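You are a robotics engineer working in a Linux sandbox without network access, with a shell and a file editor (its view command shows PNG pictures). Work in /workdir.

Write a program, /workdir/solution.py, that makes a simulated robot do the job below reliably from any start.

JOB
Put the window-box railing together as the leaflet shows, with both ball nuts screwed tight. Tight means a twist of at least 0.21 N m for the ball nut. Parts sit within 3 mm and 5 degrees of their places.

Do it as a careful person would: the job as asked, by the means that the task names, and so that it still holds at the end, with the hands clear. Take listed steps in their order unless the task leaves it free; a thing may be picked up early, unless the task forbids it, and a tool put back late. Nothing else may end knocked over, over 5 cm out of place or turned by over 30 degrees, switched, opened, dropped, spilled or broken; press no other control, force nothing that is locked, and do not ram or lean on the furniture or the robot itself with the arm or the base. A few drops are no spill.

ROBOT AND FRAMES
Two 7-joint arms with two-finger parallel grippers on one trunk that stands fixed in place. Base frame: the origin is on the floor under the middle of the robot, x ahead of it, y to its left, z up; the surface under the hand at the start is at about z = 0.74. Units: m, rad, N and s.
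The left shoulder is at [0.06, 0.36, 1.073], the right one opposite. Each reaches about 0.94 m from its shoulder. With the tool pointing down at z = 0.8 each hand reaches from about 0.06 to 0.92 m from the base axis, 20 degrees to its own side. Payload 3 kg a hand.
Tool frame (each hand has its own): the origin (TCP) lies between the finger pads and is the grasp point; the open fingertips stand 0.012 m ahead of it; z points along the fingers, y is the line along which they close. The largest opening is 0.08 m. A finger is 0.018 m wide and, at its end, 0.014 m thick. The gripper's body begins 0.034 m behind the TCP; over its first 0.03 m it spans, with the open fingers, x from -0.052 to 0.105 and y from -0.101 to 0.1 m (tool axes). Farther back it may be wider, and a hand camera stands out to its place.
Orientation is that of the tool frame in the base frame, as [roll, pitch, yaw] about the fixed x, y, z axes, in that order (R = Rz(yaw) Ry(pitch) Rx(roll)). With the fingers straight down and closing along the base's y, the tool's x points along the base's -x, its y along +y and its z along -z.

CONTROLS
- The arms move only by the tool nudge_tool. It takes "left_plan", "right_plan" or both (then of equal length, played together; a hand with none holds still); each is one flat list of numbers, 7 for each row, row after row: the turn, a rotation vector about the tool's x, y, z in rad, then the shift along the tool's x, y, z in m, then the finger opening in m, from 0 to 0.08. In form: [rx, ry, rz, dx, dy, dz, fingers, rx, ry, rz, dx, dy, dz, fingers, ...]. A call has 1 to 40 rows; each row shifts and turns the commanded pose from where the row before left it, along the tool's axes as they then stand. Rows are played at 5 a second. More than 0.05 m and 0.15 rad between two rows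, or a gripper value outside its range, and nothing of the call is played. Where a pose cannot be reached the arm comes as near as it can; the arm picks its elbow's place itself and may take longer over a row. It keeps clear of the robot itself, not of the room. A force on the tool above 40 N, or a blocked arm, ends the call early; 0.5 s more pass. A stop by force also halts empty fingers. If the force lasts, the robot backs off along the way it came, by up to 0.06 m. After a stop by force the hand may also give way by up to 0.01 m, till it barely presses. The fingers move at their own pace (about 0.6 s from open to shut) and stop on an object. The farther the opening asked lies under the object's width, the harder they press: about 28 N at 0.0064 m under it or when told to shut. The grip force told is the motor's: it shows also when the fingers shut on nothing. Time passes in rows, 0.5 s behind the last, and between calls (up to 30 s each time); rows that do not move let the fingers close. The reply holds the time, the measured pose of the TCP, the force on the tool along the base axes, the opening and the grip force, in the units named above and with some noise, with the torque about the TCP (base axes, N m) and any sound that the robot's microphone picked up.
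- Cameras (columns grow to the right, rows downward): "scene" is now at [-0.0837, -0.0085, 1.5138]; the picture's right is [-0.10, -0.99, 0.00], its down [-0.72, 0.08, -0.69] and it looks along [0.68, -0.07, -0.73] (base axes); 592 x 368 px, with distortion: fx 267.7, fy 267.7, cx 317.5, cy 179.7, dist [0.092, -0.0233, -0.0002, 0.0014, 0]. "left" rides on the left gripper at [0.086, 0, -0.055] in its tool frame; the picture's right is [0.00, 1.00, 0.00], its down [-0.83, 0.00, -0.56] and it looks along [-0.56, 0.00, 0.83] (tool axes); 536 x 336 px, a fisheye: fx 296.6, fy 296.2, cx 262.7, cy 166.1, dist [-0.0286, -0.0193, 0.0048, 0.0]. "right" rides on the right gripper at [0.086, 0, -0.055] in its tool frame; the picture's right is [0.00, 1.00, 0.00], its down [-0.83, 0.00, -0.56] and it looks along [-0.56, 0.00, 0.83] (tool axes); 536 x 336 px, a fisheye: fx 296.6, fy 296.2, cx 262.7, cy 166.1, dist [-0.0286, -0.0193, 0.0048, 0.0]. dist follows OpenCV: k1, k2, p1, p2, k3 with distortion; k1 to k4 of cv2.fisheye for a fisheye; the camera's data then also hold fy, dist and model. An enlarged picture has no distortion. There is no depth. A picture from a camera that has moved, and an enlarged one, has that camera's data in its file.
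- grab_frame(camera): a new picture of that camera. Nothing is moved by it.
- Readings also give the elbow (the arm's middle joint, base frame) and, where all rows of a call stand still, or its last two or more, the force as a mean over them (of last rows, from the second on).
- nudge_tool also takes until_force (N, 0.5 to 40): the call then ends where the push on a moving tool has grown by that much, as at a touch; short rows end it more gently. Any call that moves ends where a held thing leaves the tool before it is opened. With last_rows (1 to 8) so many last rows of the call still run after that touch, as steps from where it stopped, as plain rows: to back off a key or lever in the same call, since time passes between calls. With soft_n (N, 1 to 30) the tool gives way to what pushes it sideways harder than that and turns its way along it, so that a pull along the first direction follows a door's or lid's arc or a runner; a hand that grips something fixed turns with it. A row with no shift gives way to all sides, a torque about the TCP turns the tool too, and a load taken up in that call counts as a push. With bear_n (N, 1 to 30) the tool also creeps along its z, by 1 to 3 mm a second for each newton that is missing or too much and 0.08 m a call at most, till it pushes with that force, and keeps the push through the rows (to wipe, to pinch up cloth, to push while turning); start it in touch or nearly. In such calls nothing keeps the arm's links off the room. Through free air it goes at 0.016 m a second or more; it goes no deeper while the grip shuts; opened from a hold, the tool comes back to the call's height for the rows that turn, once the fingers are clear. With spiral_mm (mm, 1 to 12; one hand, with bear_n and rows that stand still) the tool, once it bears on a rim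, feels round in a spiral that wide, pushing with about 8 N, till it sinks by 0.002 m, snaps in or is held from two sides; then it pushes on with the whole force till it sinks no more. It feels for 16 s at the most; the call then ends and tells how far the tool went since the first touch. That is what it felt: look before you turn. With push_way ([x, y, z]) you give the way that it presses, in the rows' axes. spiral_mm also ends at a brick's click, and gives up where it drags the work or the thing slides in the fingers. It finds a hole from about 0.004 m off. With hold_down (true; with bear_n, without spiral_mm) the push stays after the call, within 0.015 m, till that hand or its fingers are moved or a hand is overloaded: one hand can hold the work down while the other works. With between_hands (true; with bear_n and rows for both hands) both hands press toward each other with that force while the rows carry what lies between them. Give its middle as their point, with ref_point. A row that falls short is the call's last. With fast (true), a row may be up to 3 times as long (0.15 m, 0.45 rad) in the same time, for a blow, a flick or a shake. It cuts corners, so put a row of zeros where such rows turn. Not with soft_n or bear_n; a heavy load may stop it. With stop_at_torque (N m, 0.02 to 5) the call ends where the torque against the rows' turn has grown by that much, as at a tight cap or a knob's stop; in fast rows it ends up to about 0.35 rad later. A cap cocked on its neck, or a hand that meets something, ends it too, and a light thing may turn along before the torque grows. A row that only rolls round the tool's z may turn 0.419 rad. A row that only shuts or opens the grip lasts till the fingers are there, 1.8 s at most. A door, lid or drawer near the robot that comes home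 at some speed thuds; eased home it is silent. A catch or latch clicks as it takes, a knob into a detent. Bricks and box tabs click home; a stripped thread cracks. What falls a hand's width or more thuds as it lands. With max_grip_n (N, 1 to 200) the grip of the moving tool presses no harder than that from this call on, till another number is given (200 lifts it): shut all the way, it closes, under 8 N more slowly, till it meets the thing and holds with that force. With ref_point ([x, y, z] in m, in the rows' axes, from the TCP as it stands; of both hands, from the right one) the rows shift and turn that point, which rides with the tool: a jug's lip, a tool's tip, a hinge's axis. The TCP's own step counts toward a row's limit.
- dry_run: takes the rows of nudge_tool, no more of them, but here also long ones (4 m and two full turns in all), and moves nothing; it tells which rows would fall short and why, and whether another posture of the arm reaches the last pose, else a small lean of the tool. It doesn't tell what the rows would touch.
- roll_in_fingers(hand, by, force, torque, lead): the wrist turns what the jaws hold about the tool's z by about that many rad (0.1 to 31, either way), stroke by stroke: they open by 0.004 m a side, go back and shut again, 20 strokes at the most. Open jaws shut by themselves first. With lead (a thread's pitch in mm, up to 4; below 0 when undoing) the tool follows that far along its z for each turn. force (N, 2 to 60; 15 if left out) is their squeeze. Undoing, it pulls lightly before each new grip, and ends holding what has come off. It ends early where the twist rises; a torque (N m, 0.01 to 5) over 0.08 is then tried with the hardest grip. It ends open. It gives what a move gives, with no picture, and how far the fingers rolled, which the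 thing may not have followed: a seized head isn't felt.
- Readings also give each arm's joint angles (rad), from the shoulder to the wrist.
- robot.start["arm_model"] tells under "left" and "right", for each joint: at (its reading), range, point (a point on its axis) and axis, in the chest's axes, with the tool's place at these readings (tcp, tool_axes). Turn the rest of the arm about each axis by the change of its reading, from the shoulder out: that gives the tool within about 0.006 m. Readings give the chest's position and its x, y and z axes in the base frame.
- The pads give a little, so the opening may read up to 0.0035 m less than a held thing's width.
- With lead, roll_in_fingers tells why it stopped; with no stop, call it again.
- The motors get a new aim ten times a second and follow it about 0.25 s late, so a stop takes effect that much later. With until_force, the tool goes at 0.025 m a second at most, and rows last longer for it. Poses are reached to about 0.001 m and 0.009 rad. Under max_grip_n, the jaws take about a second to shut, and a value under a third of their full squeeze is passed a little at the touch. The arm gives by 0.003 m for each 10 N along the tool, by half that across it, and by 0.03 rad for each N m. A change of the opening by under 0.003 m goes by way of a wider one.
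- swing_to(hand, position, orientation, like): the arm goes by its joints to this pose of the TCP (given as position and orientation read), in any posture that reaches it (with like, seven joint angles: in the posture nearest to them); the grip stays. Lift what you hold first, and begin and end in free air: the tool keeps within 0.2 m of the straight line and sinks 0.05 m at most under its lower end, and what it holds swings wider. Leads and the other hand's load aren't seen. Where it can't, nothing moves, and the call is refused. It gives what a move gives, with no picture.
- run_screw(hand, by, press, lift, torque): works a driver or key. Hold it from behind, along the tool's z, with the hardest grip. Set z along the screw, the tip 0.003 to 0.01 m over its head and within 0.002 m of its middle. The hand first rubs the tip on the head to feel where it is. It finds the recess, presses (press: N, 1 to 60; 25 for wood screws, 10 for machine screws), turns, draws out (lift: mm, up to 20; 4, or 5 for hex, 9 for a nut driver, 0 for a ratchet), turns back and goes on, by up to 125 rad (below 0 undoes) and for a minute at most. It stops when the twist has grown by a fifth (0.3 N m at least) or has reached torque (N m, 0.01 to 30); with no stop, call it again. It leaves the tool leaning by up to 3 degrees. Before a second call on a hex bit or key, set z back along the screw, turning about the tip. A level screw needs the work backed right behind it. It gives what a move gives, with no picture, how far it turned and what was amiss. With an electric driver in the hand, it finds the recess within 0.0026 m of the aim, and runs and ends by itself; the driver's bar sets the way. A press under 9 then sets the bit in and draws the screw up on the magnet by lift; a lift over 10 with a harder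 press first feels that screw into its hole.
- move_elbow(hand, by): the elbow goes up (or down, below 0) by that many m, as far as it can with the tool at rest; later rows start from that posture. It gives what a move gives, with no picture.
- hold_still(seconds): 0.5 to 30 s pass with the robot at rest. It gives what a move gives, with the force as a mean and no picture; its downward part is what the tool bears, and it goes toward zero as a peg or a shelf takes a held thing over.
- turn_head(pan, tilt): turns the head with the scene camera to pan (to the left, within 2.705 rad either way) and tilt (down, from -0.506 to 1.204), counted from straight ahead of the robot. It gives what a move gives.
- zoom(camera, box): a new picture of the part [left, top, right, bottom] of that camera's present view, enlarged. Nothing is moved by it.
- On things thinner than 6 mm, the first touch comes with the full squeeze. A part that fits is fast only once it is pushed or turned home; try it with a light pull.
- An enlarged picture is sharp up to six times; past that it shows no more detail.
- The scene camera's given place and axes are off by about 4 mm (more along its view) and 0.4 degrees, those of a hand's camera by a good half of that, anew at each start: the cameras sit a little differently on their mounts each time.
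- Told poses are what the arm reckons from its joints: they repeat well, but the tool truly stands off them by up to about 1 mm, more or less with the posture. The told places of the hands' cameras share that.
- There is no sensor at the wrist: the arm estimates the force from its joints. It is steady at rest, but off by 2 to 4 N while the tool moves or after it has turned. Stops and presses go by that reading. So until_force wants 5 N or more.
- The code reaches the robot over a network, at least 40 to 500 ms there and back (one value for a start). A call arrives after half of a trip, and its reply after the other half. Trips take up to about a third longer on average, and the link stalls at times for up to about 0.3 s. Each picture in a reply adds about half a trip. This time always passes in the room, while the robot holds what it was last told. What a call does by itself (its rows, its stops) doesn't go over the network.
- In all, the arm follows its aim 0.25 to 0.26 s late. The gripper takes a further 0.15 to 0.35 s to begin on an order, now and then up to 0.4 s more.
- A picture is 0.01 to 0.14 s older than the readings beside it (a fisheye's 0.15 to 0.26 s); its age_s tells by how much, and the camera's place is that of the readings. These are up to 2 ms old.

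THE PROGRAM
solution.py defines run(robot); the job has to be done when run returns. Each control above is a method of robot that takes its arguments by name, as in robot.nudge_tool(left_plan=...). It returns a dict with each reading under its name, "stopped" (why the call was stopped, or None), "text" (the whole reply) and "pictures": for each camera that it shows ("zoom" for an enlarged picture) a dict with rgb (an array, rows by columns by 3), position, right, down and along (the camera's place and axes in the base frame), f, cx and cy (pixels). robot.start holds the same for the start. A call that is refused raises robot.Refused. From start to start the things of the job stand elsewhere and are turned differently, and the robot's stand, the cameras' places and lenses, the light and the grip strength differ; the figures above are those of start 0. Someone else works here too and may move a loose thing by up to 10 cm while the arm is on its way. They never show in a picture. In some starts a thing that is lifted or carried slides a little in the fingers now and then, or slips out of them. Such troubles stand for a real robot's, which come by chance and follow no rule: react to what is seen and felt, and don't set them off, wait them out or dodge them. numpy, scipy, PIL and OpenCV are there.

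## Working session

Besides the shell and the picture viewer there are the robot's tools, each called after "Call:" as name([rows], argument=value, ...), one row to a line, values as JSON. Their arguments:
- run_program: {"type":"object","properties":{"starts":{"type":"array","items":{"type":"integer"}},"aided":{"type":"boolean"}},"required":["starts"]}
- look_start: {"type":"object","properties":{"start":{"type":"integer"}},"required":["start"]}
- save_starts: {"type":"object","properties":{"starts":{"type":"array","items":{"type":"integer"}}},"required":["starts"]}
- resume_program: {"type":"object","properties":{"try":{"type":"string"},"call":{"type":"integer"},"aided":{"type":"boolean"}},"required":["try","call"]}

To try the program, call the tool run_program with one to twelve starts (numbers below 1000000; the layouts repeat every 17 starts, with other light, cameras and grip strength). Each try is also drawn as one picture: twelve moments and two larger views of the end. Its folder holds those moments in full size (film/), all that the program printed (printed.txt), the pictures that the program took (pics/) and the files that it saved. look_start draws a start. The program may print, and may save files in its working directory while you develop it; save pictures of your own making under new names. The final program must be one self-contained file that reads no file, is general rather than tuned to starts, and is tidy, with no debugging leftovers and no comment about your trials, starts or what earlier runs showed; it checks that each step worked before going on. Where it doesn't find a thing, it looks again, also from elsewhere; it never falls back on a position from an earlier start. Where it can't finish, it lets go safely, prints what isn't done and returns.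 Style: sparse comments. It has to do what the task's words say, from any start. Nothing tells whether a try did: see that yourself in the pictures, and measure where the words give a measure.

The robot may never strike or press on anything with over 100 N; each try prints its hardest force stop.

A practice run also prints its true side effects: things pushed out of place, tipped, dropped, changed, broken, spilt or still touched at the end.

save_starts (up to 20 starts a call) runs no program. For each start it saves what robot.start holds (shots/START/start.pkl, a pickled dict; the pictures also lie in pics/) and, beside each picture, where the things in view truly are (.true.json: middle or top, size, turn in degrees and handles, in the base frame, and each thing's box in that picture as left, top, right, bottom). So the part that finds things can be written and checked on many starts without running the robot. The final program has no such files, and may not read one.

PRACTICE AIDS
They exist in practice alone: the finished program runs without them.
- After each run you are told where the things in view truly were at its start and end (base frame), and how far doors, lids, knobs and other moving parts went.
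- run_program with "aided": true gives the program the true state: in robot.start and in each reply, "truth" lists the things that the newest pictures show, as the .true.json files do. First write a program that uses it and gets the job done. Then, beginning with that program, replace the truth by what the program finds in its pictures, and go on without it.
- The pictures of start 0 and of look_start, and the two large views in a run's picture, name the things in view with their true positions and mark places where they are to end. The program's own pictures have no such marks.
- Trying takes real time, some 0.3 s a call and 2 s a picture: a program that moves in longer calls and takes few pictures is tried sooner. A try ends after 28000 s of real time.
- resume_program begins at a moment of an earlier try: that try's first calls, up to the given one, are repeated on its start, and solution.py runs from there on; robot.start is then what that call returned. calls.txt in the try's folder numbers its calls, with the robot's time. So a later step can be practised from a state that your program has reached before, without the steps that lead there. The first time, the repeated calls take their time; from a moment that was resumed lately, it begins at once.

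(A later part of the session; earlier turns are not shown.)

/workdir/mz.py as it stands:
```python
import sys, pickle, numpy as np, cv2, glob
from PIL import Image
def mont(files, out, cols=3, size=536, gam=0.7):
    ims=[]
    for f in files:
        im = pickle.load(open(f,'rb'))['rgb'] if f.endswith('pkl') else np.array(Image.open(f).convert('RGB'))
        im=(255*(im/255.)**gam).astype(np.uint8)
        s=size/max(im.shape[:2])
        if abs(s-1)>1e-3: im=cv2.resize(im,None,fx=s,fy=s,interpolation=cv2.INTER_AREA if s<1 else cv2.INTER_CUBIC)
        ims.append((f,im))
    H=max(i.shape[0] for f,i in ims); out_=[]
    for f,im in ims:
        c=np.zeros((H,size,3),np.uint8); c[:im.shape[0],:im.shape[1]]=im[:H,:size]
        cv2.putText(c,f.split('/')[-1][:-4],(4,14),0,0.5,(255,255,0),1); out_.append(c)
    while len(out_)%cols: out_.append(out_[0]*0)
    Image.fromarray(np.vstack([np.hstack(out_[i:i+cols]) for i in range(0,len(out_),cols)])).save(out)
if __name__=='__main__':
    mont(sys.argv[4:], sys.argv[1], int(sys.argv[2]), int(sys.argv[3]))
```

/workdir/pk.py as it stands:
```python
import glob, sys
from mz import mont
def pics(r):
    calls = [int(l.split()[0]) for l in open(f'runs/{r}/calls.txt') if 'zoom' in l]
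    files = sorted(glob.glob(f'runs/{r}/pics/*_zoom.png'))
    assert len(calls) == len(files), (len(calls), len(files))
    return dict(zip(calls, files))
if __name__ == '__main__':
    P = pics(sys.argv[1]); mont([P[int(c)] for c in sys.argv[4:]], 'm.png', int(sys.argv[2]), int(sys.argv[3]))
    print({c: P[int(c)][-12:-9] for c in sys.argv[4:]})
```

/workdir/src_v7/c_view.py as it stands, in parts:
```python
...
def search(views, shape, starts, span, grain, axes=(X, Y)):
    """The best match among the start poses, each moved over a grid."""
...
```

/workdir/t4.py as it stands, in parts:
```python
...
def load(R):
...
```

```bash
cd /workdir && for r in 031_start42 028_start49 031_start46 028_start48 022_start5; do echo == $r; awk '/^advance rail/{on=1} /^advance ball/{on=0} on' runs/$r/log.txt | grep -v "^STATE" | sed -e 's/M\[/M[/' | cut -c1-215 | awk '/^insert/{p=1} p' | head -24; done
```

```text
== 031_start42
insert
  #360 734.2 nudge r 15  p[0.5855, -0.0989, 0.997] w0.0299 F[0.2, 0.2, -2.6] M[0.05, -0.16, -0.16] q[-0.2, 2.0, 0.0, 0.9, -1.1] 
     fit v061_sight measure rail d[-0.6, -0.3, -0.3, -1.1, -0.0, -3.8] s 0.87 like 0.00 cl 0.80
     fit v061_sight measure rail d[-0.6, -0.3, -0.3, 5.6, -0.0, -3.8] s 0.87 like 0.00 cl 0.80
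     fit v061_sight sight base d[-0.0, 2.1, 0.0, 0.0, -0.0, -0.9] s 0.87 cl 0.69
  #363 736.9 nudge r 2  p[0.6409, -0.098, 0.9754] w0.0299 F[0.3, 0.9, -3.3] M[-0.12, -0.15, -0.09] q[-0.2, 1.8, 0.1, 0.9, -1.2] 
  #364 738.3 nudge r 10 {'until_force': 10} p[0.642, -0.0973, 0.9699] w0.0299 F[0.8, -0.7, -1.4] M[0.28, 0.09, 0.05] q[-0.2, 1.8, 0.1, 0.9, -1.2] ["stopped in row 4 (right hand): the force on the tool changed by as 
     STOPPED stopped in row 4 (right hand): the force on the tool changed by as much as was asked; the commanded pose now lies on the row's line, as far along as the tool got
  #365 740.0 nudge r 20 {'until_force': 14} p[0.641, -0.0977, 0.9691] w0.0299 F[0.6, 1.7, -2.2] M[-0.15, 0.13, -0.04] q[-0.2, 1.8, 0.1, 0.9, -1.2] ["stopped in row 5 (right hand): the force on the tool changed by as
     STOPPED stopped in row 5 (right hand): the force on the tool changed by as much as was asked; the commanded pose now lies on the row's line, as far along as the tool got
  #366 741.3 nudge r 3  p[0.6408, -0.0975, 0.9968] w0.0299 F[-0.2, -0.2, -3.0] M[-0.03, 0.02, -0.06] q[-0.2, 1.8, 0.1, 1.0, -1.2] 
  #367 742.3 nudge r 2  p[0.5859, -0.0998, 0.9964] w0.0299 F[0.2, 1.5, -4.6] M[0.01, 0.06, -0.06] q[-0.2, 2.0, 0.0, 0.9, -1.1] 
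     fit v062_sight measure rail d[-0.0, -0.1, 0.1, 27.5, -0.4, 1.4] s 0.88 like 0.00 cl 0.80
     fit v062_sight measure rail d[-0.0, -0.1, 0.1, -6.5, -0.4, 1.3] s 0.89 like 0.00 cl 0.80
     fit v062_sight sight base d[-0.0, 1.9, 0.0, 0.0, -0.0, 0.4] s 0.83 cl 0.65
  #370 745.0 nudge r 2  p[0.641, -0.0979, 0.976] w0.0299 F[-1.0, -0.5, -0.6] M[-0.09, -0.14, 0.0] q[-0.2, 1.8, 0.1, 1.0, -1.2] 
  #371 747.3 nudge r 10 {'until_force': 10} p[0.6412, -0.0977, 0.949] w0.0299 F[0.1, 1.0, -3.5] M[0.07, 0.13, -0.04] q[-0.2, 1.8, 0.1, 0.9, -1.2] ["stopped in row 8 (right hand): the force on the tool changed by as 
     STOPPED stopped in row 8 (right hand): the force on the tool changed by as much as was asked; the commanded pose now lies on the row's line, as far along as the tool got
  #372 749.0 nudge r 10 {'until_force': 14} p[0.6413, -0.0977, 0.949] w0.0299 F[-0.8, -0.4, -2.4] M[0.26, -0.14, -0.01] q[-0.2, 1.8, 0.1, 0.9, -1.2] ["stopped in row 5 (right hand): the force on the tool changed by 
     STOPPED stopped in row 5 (right hand): the force on the tool changed by as much as was asked; the commanded pose now lies on the row's line, as far along as the tool got
  #373 750.6 nudge r 5  p[0.6412, -0.0982, 0.9963] w0.0299 F[0.9, -0.4, -4.4] M[0.11, 0.06, -0.12] q[-0.2, 1.8, 0.0, 1.0, -1.2] 
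  #374 751.7 nudge r 2  p[0.5847, -0.0989, 0.9969] w0.0299 F[1.5, -0.2, -4.2] M[0.01, 0.01, -0.02] q[-0.2, 2.0, 0.0, 0.9, -1.1] 
     fit v063_sight measure rail d[-0.0, 0.4, -0.1, -80.6, -0.4, -0.6] s 0.86 like 0.00 cl 0.78
     fit v063_sight measure rail d[-0.0, 0.4, -0.1, -2.9, -0.3, -0.7] s 0.85 like 0.00 cl 0.78
== 028_start49
insert
  #446 892.3 nudge r 2  p[0.5342, 0.0532, 0.8323] w0.03 F[-0.5, -0.6, -3.8] M[0.01, -0.01, -0.12] q[0.0, 1.9, -0.0, 0.7, -0.7] 
  #447 893.5 swing r   p[0.5577, 0.0459, 0.8334] w0.03 F[0.5, 1.6, -2.3] M[-0.12, 0.08, -0.1] q[0.0, 1.9, -0.0, 0.7, -0.9] 
  #448 895.1 nudge r 4  p[0.5579, 0.0466, 0.9961] w0.03 F[0.7, -0.4, -4.1] M[-0.01, 0.05, 0.01] q[0.1, 1.8, -0.0, 1.0, -0.9] 
  #449 896.7 nudge r 4  p[0.6354, 0.0018, 0.9969] w0.03 F[-1.2, 1.0, -2.5] M[-0.09, -0.13, 0.08] q[0.0, 1.6, -0.0, 1.1, -1.0] 
     fit v070_sight measure rail d[-0.7, 0.0, -0.9, -2.3, -0.0, 0.2] s 0.89 like 0.00 cl 0.81
     fit v070_sight measure rail d[-0.7, 0.1, 0.6, -16.5, -0.0, 0.3] s 0.89 like 0.00 cl 0.81
     fit v070_sight sight base d[-0.4, 2.7, 0.0, 0.0, -0.0, 1.2] s 0.93 cl 0.81
  #452 900.0 nudge r 2  p[0.6911, 0.0028, 0.9762] w0.03 F[-0.4, -0.7, -3.6] M[0.06, -0.04, -0.05] q[0.0, 1.4, -0.0, 1.1, -1.1] 
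  #453 901.0 nudge r 1  p[0.6912, 0.0046, 0.9764] w0.03 F[-0.3, 0.3, -2.8] M[0.03, -0.01, -0.02] q[0.0, 1.4, -0.0, 1.1, -1.0] 
  #454 902.0 nudge r 1  p[0.6909, 0.0036, 0.9764] w0.03 F[-0.8, -0.1, -2.4] M[0.09, -0.02, -0.14] q[0.0, 1.4, -0.0, 1.1, -1.0] 
  #455 903.7 nudge r 10 {'until_force': 10} p[0.6912, 0.0033, 0.9683] w0.03 F[-0.4, -0.6, -2.4] M[0.08, -0.11, 0.19] q[-0.0, 1.4, 0.0, 1.1, -1.1] ["stopped in row 5 (right hand): the force on the tool changed by as 
     STOPPED stopped in row 5 (right hand): the force on the tool changed by as much as was asked; the commanded pose now lies on the row's line, as far along as the tool got
  #456 906.7 nudge r 19 {'until_force': 14} p[0.6924, 0.001, 0.9573] w0.03 F[0.2, -1.6, -3.9] M[0.18, 0.1, -0.07] q[-0.0, 1.4, 0.0, 1.1, -1.1] ["stopped in row 11 (right hand): the force on the tool changed by as mu
     STOPPED stopped in row 11 (right hand): the force on the tool changed by as much as was asked; the commanded pose now lies on the row's line, as far along as the tool got
  #457 908.5 nudge r 5  p[0.6924, 0.0009, 0.997] w0.03 F[1.9, -0.6, -5.1] M[0.11, 0.33, -0.16] q[-0.0, 1.3, 0.0, 1.2, -1.0] 
  #458 909.7 nudge r 2  p[0.6365, 0.0012, 0.9974] w0.03 F[2.1, -0.1, -5.0] M[0.06, 0.34, -0.01] q[0.0, 1.6, 0.0, 1.1, -1.0] 
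     fit v071_sight measure rail d[0.3, 0.1, 0.2, 37.1, -0.6, 2.4] s 0.40 like 0.00 cl 0.52
     fit v071_sight measure rail d[0.0, -0.4, 1.7, -33.9, -0.4, 0.0] s 0.80 like 0.00 cl 0.78
     fit v071_sight sight base d[-0.8, 2.1, 0.0, -0.0, -0.0, 2.4] s 0.85 cl 0.77
  #461 913.1 nudge r 2  p[0.6902, 0.0041, 0.9762] w0.03 F[1.1, 0.3, -4.3] M[0.01, 0.18, -0.02] q[-0.0, 1.3, -0.1, 1.2, -1.0] 
  #462 915.9 nudge r 10 {'until_force': 10} p[0.6907, 0.0047, 0.9335] w0.03 F[-2.7, -4.3, 2.0] M[0.23, -0.11, -0.05] q[-0.0, 1.3, -0.1, 1.2, -1.0] 
  #463 917.8 nudge r 2 {'max_grip_n': 200} p[0.6907, 0.0047, 0.9336] w0.041 F[-0.6, -0.7, 1.0] M[0.02, -0.13, -0.07] q[-0.0, 1.3, -0.1, 1.2, -1.0] 
  #464 919.0 nudge r 2  p[0.6903, 0.0121, 0.9859] w0.041 F[0.0, -1.0, -1.0] M[0.15, -0.01, -0.11] q[-0.0, 1.2, -0.1, 1.3, -1.0] 
== 031_start46
insert
  #359 700.5 nudge l 14  p[0.6353, -0.05, 0.9965] w0.03 F[0.1, -0.5, -6.5] M[0.08, 0.0, -0.2] q[0.0, 1.5, -0.0, 1.1, -0.9] 
     fit v060_sight measure rail d[0.4, -0.5, 0.0, 10.2, 0.2, 2.5] s 0.67 like 0.00 cl 0.65
     fit v060_sight measure rail d[0.4, 1.0, 0.0, -13.5, 0.1, 2.5] s 0.68 like 0.00 cl 0.65
     fit v060_sight sight base d[-0.3, -0.3, 0.0, -0.0, 0.0, 1.8] s 0.82 cl 0.76
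  #362 703.1 nudge l 2  p[0.6916, -0.0514, 0.9757] w0.03 F[-2.1, -1.2, -5.7] M[-0.08, -0.25, -0.07] q[0.0, 1.2, -0.0, 1.2, -1.0] 
  #363 703.9 nudge l 1  p[0.6901, -0.051, 0.9758] w0.03 F[-1.2, -0.8, -4.9] M[-0.15, -0.13, -0.08] q[0.0, 1.2, -0.0, 1.2, -1.0] 
  #364 704.7 nudge l 1  p[0.6915, -0.051, 0.9756] w0.03 F[-1.1, -0.4, -6.7] M[-0.22, -0.16, -0.01] q[0.0, 1.2, -0.0, 1.2, -1.0] 
  #365 705.6 nudge l 1  p[0.6906, -0.0516, 0.9756] w0.03 F[0.0, -0.5, -5.3] M[-0.1, 0.02, -0.07] q[0.0, 1.2, -0.0, 1.2, -1.0] 
  #366 706.4 nudge l 1  p[0.6916, -0.0512, 0.9757] w0.03 F[1.9, -0.6, -5.9] M[-0.05, 0.18, -0.08] q[0.0, 1.2, -0.0, 1.2, -1.0] 
  #367 708.0 nudge l 10 {'until_force': 10} p[0.6911, -0.0516, 0.9634] w0.03 F[-3.0, 1.0, -0.7] M[-0.12, -0.2, 0.14] q[0.0, 1.2, -0.0, 1.2, -1.0] ["stopped in row 5 (left hand): the force on the tool changed by as m
     STOPPED stopped in row 5 (left hand): the force on the tool changed by as much as was asked; the commanded pose now lies on the row's line, as far along as the tool got
  #368 710.0 nudge l 17 {'until_force': 14} p[0.6912, -0.0515, 0.9633] w0.03 F[0.7, 0.3, -2.8] M[-0.12, 0.0, 0.04] q[0.0, 1.2, -0.0, 1.2, -1.0] ["stopped in row 6 (left hand): the force on the tool changed by as muc
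     STOPPED stopped in row 6 (left hand): the force on the tool changed by as much as was asked; the commanded pose now lies on the row's line, as far along as the tool got
  #369 711.4 nudge l 4  p[0.6913, -0.0516, 0.9973] w0.03 F[2.0, 0.0, -6.2] M[-0.15, 0.12, -0.21] q[0.0, 1.1, -0.0, 1.3, -1.0] 
  #370 712.6 nudge l 2  p[0.6356, -0.0512, 0.9965] w0.03 F[1.1, 1.0, -5.7] M[-0.16, -0.09, -0.17] q[0.0, 1.5, -0.0, 1.1, -0.9] 
     fit v061_sight measure rail d[-0.0, -0.0, -0.1, 4.8, -0.2, 0.1] s 0.66 like 0.00 cl 0.63
     fit v061_sight measure rail d[-0.0, -0.0, 1.4, -8.7, -0.2, 0.1] s 0.69 like 0.00 cl 0.63
     fit v061_sight sight base d[0.1, -0.5, 0.0, -0.0, 0.0, 1.6] s 0.83 cl 0.76
  #373 715.2 nudge l 2  p[0.6916, -0.0512, 0.9761] w0.03 F[1.9, 0.5, -4.0] M[-0.03, -0.07, -0.12] q[0.0, 1.2, -0.0, 1.2, -1.0] 
  #374 716.9 nudge l 10 {'until_force': 10} p[0.6921, -0.0515, 0.9628] w0.03 F[0.8, -1.0, -2.3] M[0.16, 0.03, 0.1] q[0.0, 1.2, -0.0, 1.2, -1.0] ["stopped in row 5 (left hand): the force on the tool changed by as muc
     STOPPED stopped in row 5 (left hand): the force on the tool changed by as much as was asked; the commanded pose now lies on the row's line, as far along as the tool got
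  #375 721.0 nudge l 17 {'until_force': 14} p[0.6913, -0.0516, 0.9339] w0.03 F[-3.5, 1.4, 3.1] M[-0.11, 0.06, -0.13] q[0.0, 1.2, -0.0, 1.1, -1.0] 
  #376 723.1 nudge l 2 {'max_grip_n': 200} p[0.6913, -0.0515, 0.934] w0.0411 F[-1.7, 0.1, -0.2] M[-0.15, 0.0, -0.08] q[0.0, 1.2, -0.0, 1.1, -1.0] 
== 028_start48
insert
  #425 785.7 nudge l 2  p[0.5437, 0.5139, 0.8324] w0.0299 F[0.8, -0.8, -5.4] M[0.18, 0.01, -0.1] q[0.0, 2.4, -0.0, 0.5, -0.3] 
  #426 788.7 swing l   p[0.4733, 0.5138, 0.8333] w0.0299 F[3.6, 4.4, -3.7] M[-0.45, 0.81, -0.35] q[0.0, 2.6, -0.0, 0.4, -1.9] 
  #427 790.9 swing l   p[0.425, 0.1906, 0.8332] w0.0299 F[3.6, 5.5, -6.1] M[-0.5, 0.82, -0.3] q[0.0, 2.7, -0.0, 0.3, -1.1] 
  #428 792.3 nudge l 4  p[0.4249, 0.1917, 0.996] w0.0299 F[1.0, 3.4, -3.9] M[-0.19, 0.58, -0.38] q[0.0, 2.6, 0.0, 0.8, -1.1] 
  #429 794.8 nudge l 9  p[0.5366, 0.0002, 0.999] w0.0299 F[0.1, 4.1, -5.1] M[-0.42, 0.58, -0.29] q[0.2, 2.0, -0.0, 0.9, -0.9] 
     fit v066_sight measure rail d[0.4, -0.5, 0.1, 9.9, -0.0, 4.9] s 0.71 like 0.00 cl 0.72
     fit v066_sight measure rail d[0.4, -0.4, 1.5, -3.0, -0.1, 5.2] s 0.71 like 0.00 cl 0.73
     fit v066_sight sight base d[-0.4, -0.7, -0.0, -0.0, 0.0, 0.9] s 0.80 cl 0.66
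  #432 797.6 nudge l 2  p[0.5909, -0.0016, 0.9763] w0.0299 F[0.1, 2.6, -5.5] M[-0.51, 0.6, -0.3] q[0.1, 1.8, -0.1, 1.0, -0.9] 
  #433 798.4 nudge l 1  p[0.5901, -0.0008, 0.9759] w0.0299 F[1.6, 2.6, -5.2] M[-0.19, 0.62, -0.31] q[0.1, 1.8, -0.1, 1.0, -0.9] 
  #434 799.3 nudge l 1  p[0.5899, -0.0018, 0.9753] w0.0299 F[3.5, 3.6, -5.1] M[-0.31, 0.82, -0.34] q[0.1, 1.8, -0.1, 1.0, -0.9] 
  #435 800.2 nudge l 1  p[0.5906, -0.0004, 0.9753] w0.0299 F[2.0, 3.6, -4.4] M[-0.3, 0.63, -0.45] q[0.1, 1.8, -0.1, 1.0, -0.9] 
  #436 801.0 nudge l 1  p[0.5912, -0.0007, 0.9762] w0.0299 F[0.6, 2.6, -6.1] M[-0.2, 0.56, -0.43] q[0.1, 1.8, -0.1, 1.0, -0.9] 
  #437 802.7 nudge l 10 {'until_force': 10} p[0.5909, -0.0004, 0.964] w0.0299 F[0.7, 4.4, -1.9] M[-0.52, 0.06, 0.02] q[0.1, 1.8, -0.1, 0.9, -0.9] ["stopped in row 5 (left hand): the force on the tool changed by as m
     STOPPED stopped in row 5 (left hand): the force on the tool changed by as much as was asked; the commanded pose now lies on the row's line, as far along as the tool got
  #438 804.4 nudge l 17 {'until_force': 14} p[0.5912, -0.0005, 0.9641] w0.0299 F[0.9, 0.5, -2.2] M[0.02, 0.11, 0.08] q[0.1, 1.8, -0.1, 0.9, -0.9] ["stopped in row 5 (left hand): the force on the tool changed by as m
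     STOPPED stopped in row 5 (left hand): the force on the tool changed by as much as was asked; the commanded pose now lies on the row's line, as far along as the tool got
  #439 805.9 nudge l 4  p[0.5903, -0.0013, 0.9958] w0.0299 F[2.1, -3.6, -5.1] M[0.33, 0.26, -0.16] q[0.2, 1.8, -0.1, 1.0, -0.9] 
  #440 807.0 nudge l 2  p[0.5356, -0.0001, 0.9963] w0.0299 F[1.9, -4.4, -2.3] M[0.48, 0.23, 0.04] q[0.2, 2.0, -0.1, 1.0, -0.9] 
     fit v067_sight measure rail d[-0.0, -0.1, 0.0, 6.5, 0.1, -1.8] s 0.67 like 0.00 cl 0.70
     fit v067_sight measure rail d[0.1, -0.9, 1.1, -26.2, -0.1, -1.5] s 0.77 like 0.00 cl 0.70
     fit v067_sight sight base d[-0.3, -0.8, 0.0, -0.0, 0.0, 0.6] s 0.79 cl 0.75
  #443 809.8 nudge l 2  p[0.5915, -0.0001, 0.9773] w0.0299 F[-1.4, -2.1, -3.3] M[0.18, -0.29, -0.1] q[0.2, 1.8, -0.1, 1.0, -0.9] 
== 022_start5
insert
  #434 726.0 nudge l 6  p[0.5457, 0.002, 0.9999] w0.03 F[2.3, 0.0, -3.6] M[-0.15, 0.15, 0.12] q[0.1, 1.9, -0.0, 1.0, -0.9] 
  #435 727.3 swing l   p[0.6361, 0.0009, 1.0] w0.03 F[2.6, -0.7, -3.5] M[-0.02, 0.33, -0.02] q[0.0, 1.6, -0.0, 1.1, -1.0] 
  #436 728.1 nudge l 1  p[0.6366, 0.0013, 0.9958] w0.03 F[1.4, 0.0, -3.8] M[-0.07, 0.24, 0.12] q[0.0, 1.6, -0.0, 1.1, -1.0] 
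     truth [('top rail', [0.636, 0.0, 0.986], -90.0, 0)]
     fit v065_sight measure rail d[-0.1, 1.3, -0.9, 7.3, 0.1, -1.0] s 0.70 like 0.00
     fit v065_sight measure rail d[0.0, 0.0, 1.6, -14.6, 0.1, 0.2] s 0.80 like 0.00
     fit v065_sight sight base d[-0.2, 0.2, -0.0, 0.0, 0.0, -0.3] s 0.94
  #439 730.6 nudge l 2  p[0.6902, 0.0034, 0.9767] w0.03 F[0.8, 0.6, -4.0] M[-0.09, 0.15, 0.23] q[-0.0, 1.4, 0.0, 1.1, -1.1] 
  #440 731.4 nudge l 1  p[0.6922, 0.0041, 0.9769] w0.03 F[0.0, -0.8, -6.0] M[0.02, 0.15, 0.18] q[-0.0, 1.4, -0.0, 1.1, -1.1] 
  #441 732.2 nudge l 1  p[0.6904, 0.0041, 0.9758] w0.03 F[0.8, -0.3, -5.5] M[0.02, 0.1, 0.22] q[-0.0, 1.4, 0.0, 1.1, -1.1] 
  #442 733.0 nudge l 1  p[0.6909, 0.0038, 0.9772] w0.03 F[2.6, 0.9, -4.5] M[-0.15, 0.33, 0.28] q[-0.0, 1.4, -0.0, 1.1, -1.1] 
  #443 734.6 nudge l 10 {'until_force': 10} p[0.6919, 0.0035, 0.9679] w0.03 F[-1.3, -1.0, -2.7] M[0.15, -0.07, -0.05] q[-0.0, 1.4, -0.0, 1.1, -1.0] ["stopped in row 5 (left hand): the force on the tool changed by as
     STOPPED stopped in row 5 (left hand): the force on the tool changed by as much as was asked; the commanded pose now lies on the row's line, as far along as the tool got
  #444 736.5 nudge l 19 {'until_force': 14} p[0.6916, 0.0033, 0.9678] w0.03 F[0.8, -0.6, -3.9] M[0.15, 0.02, 0.02] q[-0.0, 1.4, -0.0, 1.1, -1.1] ["stopped in row 7 (left hand): the force on the tool changed by as mu
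     STOPPED stopped in row 7 (left hand): the force on the tool changed by as much as was asked; the commanded pose now lies on the row's line, as far along as the tool got
  #445 737.7 nudge l 3  p[0.6909, 0.0039, 0.9975] w0.03 F[-1.4, -2.4, -1.9] M[0.34, -0.19, -0.15] q[-0.0, 1.3, -0.0, 1.2, -1.1] 
  #446 738.7 nudge l 2  p[0.6364, 0.0048, 0.9972] w0.03 F[0.4, -0.3, -3.8] M[0.15, -0.02, -0.25] q[0.0, 1.6, -0.0, 1.1, -1.0] 
     truth [('top rail', [0.636, 0.004, 0.987], -90.0, 1)]
     fit v066_sight measure rail d[0.0, -0.0, 0.1, -20.3, 0.2, -0.0] s 0.82 like 0.00
     fit v066_sight measure rail d[0.0, 0.1, 1.6, -33.9, 0.1, 0.0] s 0.80 like 0.00
     fit v066_sight sight base d[-0.1, 0.5, -0.0, 0.0, 0.0, -0.1] s 0.95
  #449 741.2 nudge l 2  p[0.6911, 0.0046, 0.9767] w0.03 F[-1.0, -1.6, -4.7] M[0.22, 0.03, -0.24] q[0.0, 1.4, 0.0, 1.1, -1.1] 
  #450 742.9 nudge l 10 {'until_force': 10} p[0.6918, 0.004, 0.963] w0.03 F[0.9, -0.9, -2.3] M[0.0, 0.07, 0.09] q[0.0, 1.4, 0.0, 1.1, -1.1] ["stopped in row 6 (left hand): the force on the tool changed by as much as
```

```bash
cd /workdir && cat > t51.py <<'EOF'
import glob, re
for f in sorted(glob.glob('runs/0[23]*/log.txt')):
    L = open(f).read().split('\n'); kind = None; out = {}; arm = ''; nut = 0
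    for i, l in enumerate(L):
        if l.startswith('advance'): kind = ' '.join(l.split()[1:-1])
        if l.startswith('take'): arm = 'R' if ' right ' in l else 'L'
        if l.startswith('find_base_again') and kind != 'ball nut': out.setdefault(kind, []).append('FB')
        if l.startswith('find_base_again') and kind == 'ball nut': break
        m = re.search(r'fit (\S+) sight base d\[(.*?)\] s (\S+)', l)
        if m:
            d = [float(v) for v in m.group(2).split(',')]
            out.setdefault(kind, []).append(f'{arm}{d[0]:+.1f},{d[1]:+.1f}')
        if kind == 'rail' and 'STOPPED' in l and 'rail' in out: out['rail'].append('X')
    if 'rail' in out and int(f[5:8]) >= 27: print(f[5:-8], ' | '.join(k[:3] + ' ' + ' '.join(v) for k, v in out.items()))
EOF
python3 t51.py | cut -c1-250; cut -c1-60 o1.txt o2.txt; grep -c TROUBLE o1.txt o2.txt
```

```text
027_start18 pos R-0.3,-1.4 R-0.1,-1.1 | pic R-0.5,-1.3 L-0.2,+0.1 L+0.0,+0.5 L-0.4,+0.5 L-0.2,+0.3 | rai L+0.2,+0.1 | bal R+0.0,-1.0
027_start20 pos R-0.0,-0.3 R+0.9,+0.7 | pic L-0.2,-0.2 L+0.1,-0.1 L-0.0,-0.2 L+0.0,+0.1 | rai L+0.0,-0.2 | bal R+1.8,+0.2
027_start23 pos R+0.3,+0.4 R-0.0,+0.6 | pic L-0.4,-0.6 L-0.3,-0.3 L-0.3,+0.1 | rai R-0.2,+0.9 | bal R+0.4,+0.6
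027_start25 pos R-1.0,-0.1 R-0.9,-0.5 | pic L-0.0,+0.2 L-0.5,+0.5 L-0.1,+0.6 L-0.2,+0.6 | rai R-0.9,+0.1 | bal R+1.0,+0.5
027_start28 pos R+0.2,+0.3 R-0.2,+0.0 | pic L+0.5,-0.1 L+0.3,+0.1 L+0.0,-0.1 L-0.2,+0.1 L-0.5,+0.1 | rai L+0.4,-0.0 X | bal R+0.6,+0.0
028_start34 pos R-1.2,-0.4 R+0.0,-0.0 | pic L-0.9,-0.2 L-1.0,-0.1 L-0.3,-0.0 L-0.5,+0.1 L-0.4,+0.1 | rai R-0.9,-0.9 X X R-0.5,-0.4 X | bal R-0.3,-0.7
028_start35 pos R+0.8,-0.8 R+0.7,-0.2 | pic R+1.1,-0.7 L-0.2,-0.0 L-0.4,+0.2 L-0.5,+0.1 L-0.6,+0.2 | rai R+0.7,-0.1 | bal R+1.1,-0.7
028_start36 pos R+0.4,-0.8 R+0.7,-0.3 | pic L-0.1,+0.3 FB L-0.2,+0.2 L-0.4,+0.2 L-0.4,-0.1 L-0.3,+0.3 L-0.4,+0.5 | rai R+0.4,-0.8 | bal R+1.6,+0.1
028_start37 pos R+0.1,-0.3 R+0.3,+0.1 | pic L-0.0,-0.4 L-0.4,-0.1 L-0.0,+0.2 L-0.1,+0.2 L-0.2,+0.2 | rai R-0.2,-0.5 | bal R+0.2,+0.0
028_start39 pos R-1.1,+0.7 R+0.0,+0.5 | pic L-1.0,-0.3 L-0.9,-0.4 L-1.0,+0.1 L-0.8,+0.3 L-0.9,+0.3 | rai R-1.8,+1.5 | bal R-1.2,+0.8
028_start41 pos R-0.4,-1.1 R-0.4,-0.6 | pic L-0.5,-0.1 L-0.5,+0.1 L-0.5,+0.1 L-0.5,+0.3 L+0.1,+0.4 | rai R-1.0,-1.1 X | bal R-0.3,-0.7
028_start44 pos R+0.0,-1.0 R-0.2,-0.6 | pic L+0.0,+0.2 L-0.4,+0.1 L-0.4,+0.7 L-0.4,+0.5 L-0.2,+0.4 | rai R-0.2,-1.7 | bal R+0.1,-0.5
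028_start47 pos R+0.0,+0.4 R-0.6,-0.0 | pic L+0.2,-0.0 L+0.0,+0.0 L+0.2,+0.2 L+0.0,+0.1 L-0.2,+0.2 | rai L+0.3,-0.5 | bal R-0.2,+0.2
028_start48 pos R-1.8,-1.6 R-0.3,-1.1 | pic L-0.6,-0.6 L-0.5,-0.3 L-0.6,+0.1 L-0.6,+0.3 L-0.1,+0.4 | rai L-0.4,-0.7 X X L-0.3,-0.8 X | bal R-0.4,-1.6
028_start49 pos R-0.2,+0.4 R-0.9,+0.6 | pic L-0.2,-0.6 L-0.3,+0.2 L+0.0,+0.3 L+0.0,+0.8 L-0.1,+0.5 | rai R-0.4,+2.7 X X R-0.8,+2.1 | bal R-0.1,+1.5
031_start38 pos R+0.2,+0.2 R+0.1,+0.0 | pic L-0.5,+0.5 L-0.5,+0.4 L-0.8,+0.2 L-1.1,+0.3 L-0.8,+0.1 | rai R-0.2,+0.2 X | bal R+0.5,+0.1
031_start40 pos R-1.0,-0.2 R-0.0,-0.2 | pic L-0.6,-0.1 L-0.4,-0.1 L-0.1,+0.3 L-0.0,+0.2 L+0.2,+0.3 | rai R-0.5,-0.0 | bal R-0.0,-0.2
031_start42 pos R-0.9,+1.1 R-0.6,-0.1 | pic R+0.8,+1.0 L-0.2,-0.3 L-0.3,+0.3 L-0.3,+0.4 L-0.2,+0.5 | rai R-0.0,+2.1 X X R-0.0,+1.9 X X R+0.2,+2.2 X X R+0.6,+1.8 | bal R+0.4,+1.3
031_start43 pos L+0.2,+0.0 R-0.8,+1.0 | pic L-1.0,+0.0 L-1.0,+0.3 L-1.3,+0.5 L-1.2,+0.9 L-1.2,+0.8 | rai L-1.5,+0.2 | bal R-0.7,+1.0
031_start45 pos R-0.2,-2.8 L+0.1,-0.3 | pic L+0.1,-0.2 L-0.1,+0.1 L+0.2,+0.5 L-0.1,+0.2 L+0.1,-0.0 | rai R-0.5,-1.4 | bal R+0.4,-0.4
031_start46 pos R-0.3,-0.5 R+0.3,+0.0 | pic L-0.4,-0.5 L-0.2,-0.2 L-0.3,+0.3 L-0.2,+0.6 L-0.3,+0.2 | rai L-0.3,-0.3 X X L+0.1,-0.5 X | bal R+0.6,-0.2
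031_start50 pos R+0.2,-1.2 R+0.8,-1.0 | pic L+0.4,-0.1 L+0.4,+0.2 L+0.4,+0.5 L+0.2,+0.3 L+0.0,+0.3 | rai R+0.5,-1.2 | bal R+0.7,-1.1
031_start51 pos R-0.6,+0.8 R-1.5,+0.7 | pic L+0.0,-0.9 L-0.3,-0.8 L-0.3,+0.2 L-0.5,+0.2 L-0.6,+0.3 | rai R-0.7,+0.5 X | bal R-0.0,+0.9
031_start52 pos R-1.4,-1.4 R-0.9,-0.9 | pic R-1.3,-0.3 L-0.3,+0.6 L-0.3,+1.0 L-0.6,+1.3 L-0.0,+0.9 | rai L+0.1,+0.6 | bal R-1.4,-0.2
031_start53 pos R-0.4,+0.5 R-0.2,+1.6 | pic L+0.1,+0.0 L+0.1,+0.1 L+0.2,+0.3 L+0.1,+0.3 L+0.0,+0.5 | rai L+0.7,-0.5 | bal R+0.6,+0.4
031_start51 [0.69 0.05] pocR0.9(z8 L52 y0:-4,-7) pocR1.2(z4 
031_start52 [ 0.69 -0.05] pocR1.0(z4 L35 y0:-6,-10) [pocR1.9
031_start53 [ 0.59 -0.05] pocR1.0(z8 L49 y-0:-4,-7) pocR0.9(
028_start37 [0.59 0.  ] pocR1.0(z11 L34 y90:-7,-4 1.2s) pocR
031_start38 [0.64 0.1 ] pocR0.9(z4 L42 y-0:0,-11) [pocR0.1(z
031_start43 [ 0.64 -0.  ] pocL1.7(z20 L17 y0:-3,-5 1.5s) poc
028_start44 [0.64 0.  ] pocR1.0(z8 L45 y0:-4,-7) [pocR0.4(z8
031_start45 [0.59 0.  ] pocR0.9(z11 L33 y90:-7,-4 1.3s) pocL
031_start46 [ 0.69 -0.05] pocR1.0(z8 L43 y0:-4,-7) pocR2.1(z
028_start47 [ 0.59 -0.05] pocR0.9(z4 L56 y-0:-4,-7) pocR0.9(
028_start48 [0.59 0.  ] pocR0.9(z11 L31 y90:-7,-4 1.2s) [poc
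o1.txt:0
o2.txt:0
```

```bash
cd /workdir && python3 pk.py 033_start61 4 400 76 112 121 194 202 210 226 258
```

```text
{'76': '092', '112': '135', '121': '145', '194': '228', '202': '237', '210': '245', '226': '262', '258': '296'}
```

View /workdir/m.png

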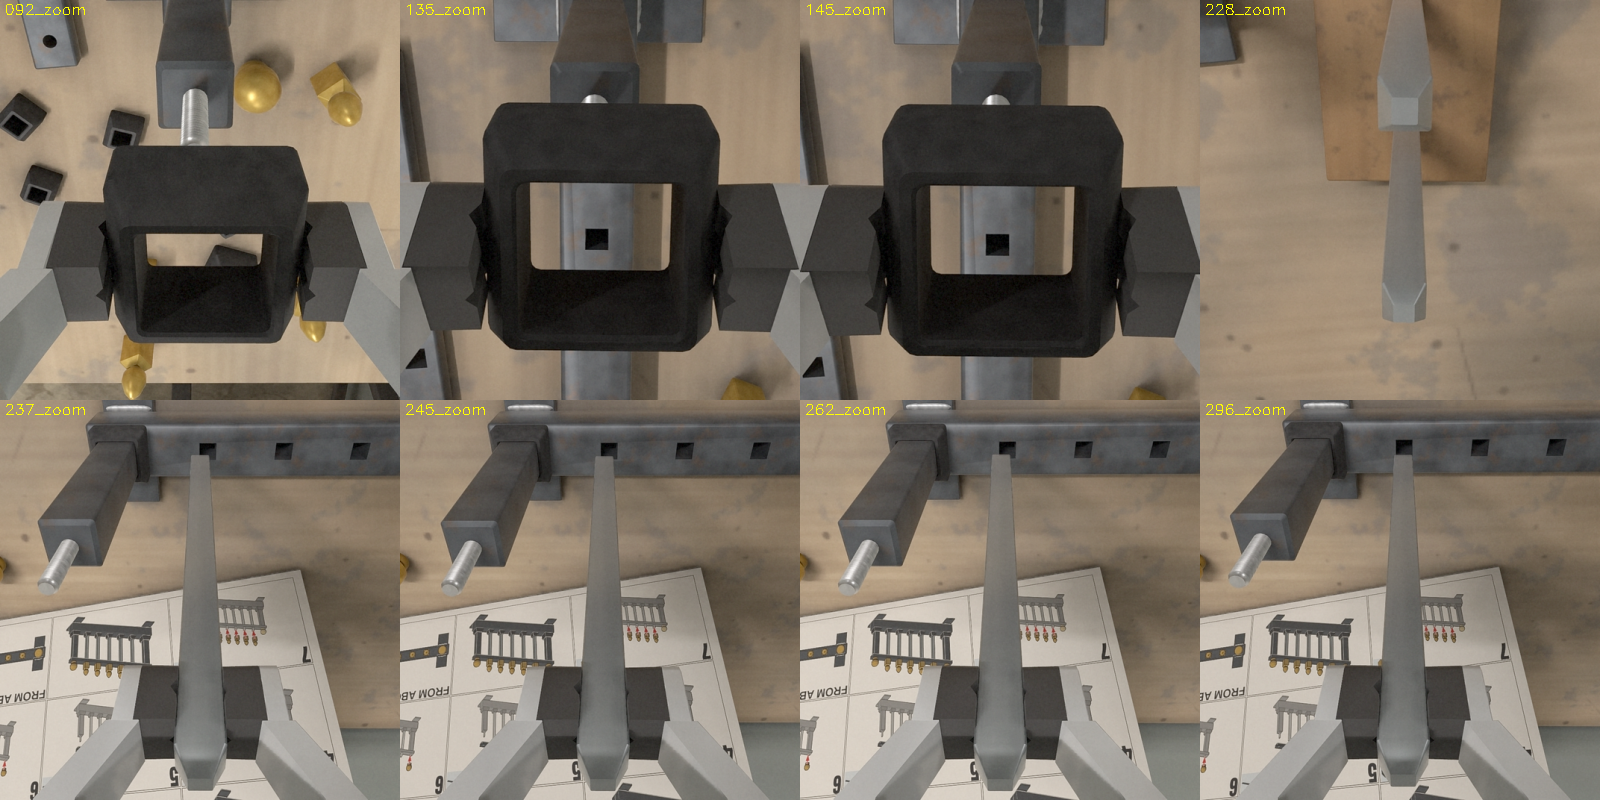

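```bash
cd /workdir && cp solution.py final_v8_untested.py && cat > solution.py <<'EOF'
import numpy as np
def run(robot):
    def show(r): print(r['time_s'], r['left_position'], r['left_wrist_force'], 'STOPPED:', r['stopped'], '|', [l for l in r['text'].split('\n') if not l.startswith(('time_s', 'left_', 'right_', 'chest', 'head'))])
    r = robot.nudge_tool(left_plan=[0, 0, 0, 0, 0.03, 0, 0] * 7 + [0, 0, 0, 0.02, 0, 0, 0] * 4)
    r = robot.nudge_tool(left_plan=[0, 0, 0, 0, 0, 0.03, 0] * 10); show(r)
    r = robot.nudge_tool(left_plan=[0, 0, 0, 0, 0, 0.005, 0] * 12, until_force=10); show(r)
    r = robot.nudge_tool(left_plan=[0, 0, 0, 0, 0, 0, 0] * 2, bear_n=10, spiral_mm=3); show(r)
    r = robot.nudge_tool(left_plan=[0, 0, 0, 0, 0, -0.02, 0] * 2); show(r)
EOF
python3 - <<'EOF'
import json,glob
for f in sorted(glob.glob('/workdir/shots/0/**/*scene*.true.json', recursive=True))[:1]:
    d=json.load(open(f)); d=d['things'] if isinstance(d,dict) else d
    for t in d: print(t['name'], t.get('centre') or t.get('top'))
EOF
```

```text
picket [0.691, 0.351, 0.848]
small collar [0.803, -0.055, 0.748]
finial [0.673, -0.283, 0.768]
picket [0.743, 0.352, 0.848]
small collar [0.552, -0.198, 0.748]
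finial [0.858, 0.002, 0.768]
picket [0.795, 0.352, 0.848]
small collar [0.496, -0.012, 0.748]
finial [0.603, -0.172, 0.768]
picket [0.847, 0.353, 0.848]
small collar [0.727, -0.262, 0.748]
finial [0.591, -0.257, 0.768]
picket [0.899, 0.353, 0.848]
small collar [0.824, 0.086, 0.748]
finial [0.759, -0.323, 0.768]
top rail [0.552, 0.04, 0.747]
```

```bash
cd /workdir && sed -i 's/ + \[0, 0, 0, 0.02, 0, 0, 0\] \* 4//' solution.py && grep -n "0.03, 0, 0\]" solution.py
```

```text
4:    r = robot.nudge_tool(left_plan=[0, 0, 0, 0, 0.03, 0, 0] * 7)
```

Call:
run_program(starts=[0], aided=true)

```text
start 0: the program ran to its end; ended at 12 s after 5 calls; force stops 1, the hardest at 40 N; side effects: none; picture: runs/040_start0/film.png
truly, at the start (base frame, m): picket middle [0.691, 0.351, 0.848], turned -89.0 degrees; small collar middle [0.803, -0.055, 0.748], turned -117.0 degrees; finial middle [0.673, -0.283, 0.768], turned 143.0 degrees; picket middle [0.743, 0.352, 0.848], turned -89.0 degrees; small collar middle [0.552, -0.198, 0.748], turned 176.0 degrees; finial middle [0.858, 0.002, 0.768], turned -149.0 degrees; picket middle [0.795, 0.352, 0.848], turned -89.0 degrees; small collar middle [0.496, -0.012, 0.748], turned 139.0 degrees; finial middle [0.603, -0.172, 0.768], turned -173.0 degrees; picket middle [0.847, 0.353, 0.848], turned -89.0 degrees; small collar middle [0.727, -0.262, 0.748], turned -31.0 degrees; finial middle [0.591, -0.257, 0.768], turned 1.0 degrees; picket middle [0.899, 0.353, 0.848], turned -89.0 degrees; small collar middle [0.824, 0.086, 0.748], turned 23.0 degrees; finial middle [0.759, -0.323, 0.768], turned 113.0 degrees; top rail middle [0.552, 0.04, 0.747], turned -88.0 degrees
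truly, at the end (base frame, m): picket middle [0.691, 0.351, 0.848], turned -89.0 degrees; small collar middle [0.803, -0.055, 0.748], turned -117.0 degrees; finial middle [0.673, -0.283, 0.768], turned 143.0 degrees; picket middle [0.743, 0.352, 0.848], turned -89.0 degrees; small collar middle [0.552, -0.198, 0.748], turned 176.0 degrees; finial middle [0.858, 0.002, 0.768], turned -149.0 degrees; picket middle [0.795, 0.352, 0.848], turned -89.0 degrees; small collar middle [0.496, -0.012, 0.748], turned 139.0 degrees; finial middle [0.603, -0.172, 0.768], turned -173.0 degrees; picket middle [0.847, 0.353, 0.848], turned -89.0 degrees; small collar middle [0.727, -0.262, 0.748], turned -31.0 degrees; finial middle [0.591, -0.257, 0.768], turned 1.0 degrees; picket middle [0.899, 0.353, 0.848], turned -89.0 degrees; small collar middle [0.824, 0.086, 0.748], turned 23.0 degrees; finial middle [0.759, -0.323, 0.768], turned 113.0 degrees; top rail middle [0.552, 0.04, 0.747], turned -88.0 degrees
4.9 [0.5483, 0.4478, 0.7934] [1.7, 1.4, -2.0] STOPPED: None | ["left joints allow a turn about the tool's z of: [4.189, -2.967]"]
7.7 [0.5483, 0.4473, 0.7524] [-0.5, 0.1, 0.0] STOPPED: stopped in row 11 (left hand): the force on the tool changed by as much as was asked; the commanded pose now lies on the row's line, as far along as the tool got | ["left joints allow a turn about the tool's z of: [4.189, -2.967]", "stopped in row 11 (left hand): the force on the tool changed by as much as was asked; the commanded pose now lies on the row's line, as far along as the tool got"]
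10.7 [0.5503, 0.4479, 0.7524] [-0.8, 1.6, 2.0] STOPPED: stopped in row 2 (left hand): the force on the tool passed its limit at 40 N (the readings are from after the stop); the commanded pose is now the measured one | ["left joints allow a turn about the tool's z of: [4.189, -2.967]", 'the left tool went since the first touch: [0.0018, 0.0004, 0.0001]', 'stops so far: 1, the hardest at 40 N', 'stopped in row 2 (left hand): the force on the tool passed its limit at 40 N (the readings are from after the stop); the commanded pose is now the measured one']
11.8 [0.5488, 0.4472, 0.7915] [0.0, 1.4, 0.1] STOPPED: None | ["left joints allow a turn about the tool's z of: [4.189, -2.967]", 'stops so far: 1, the hardest at 40 N']
```

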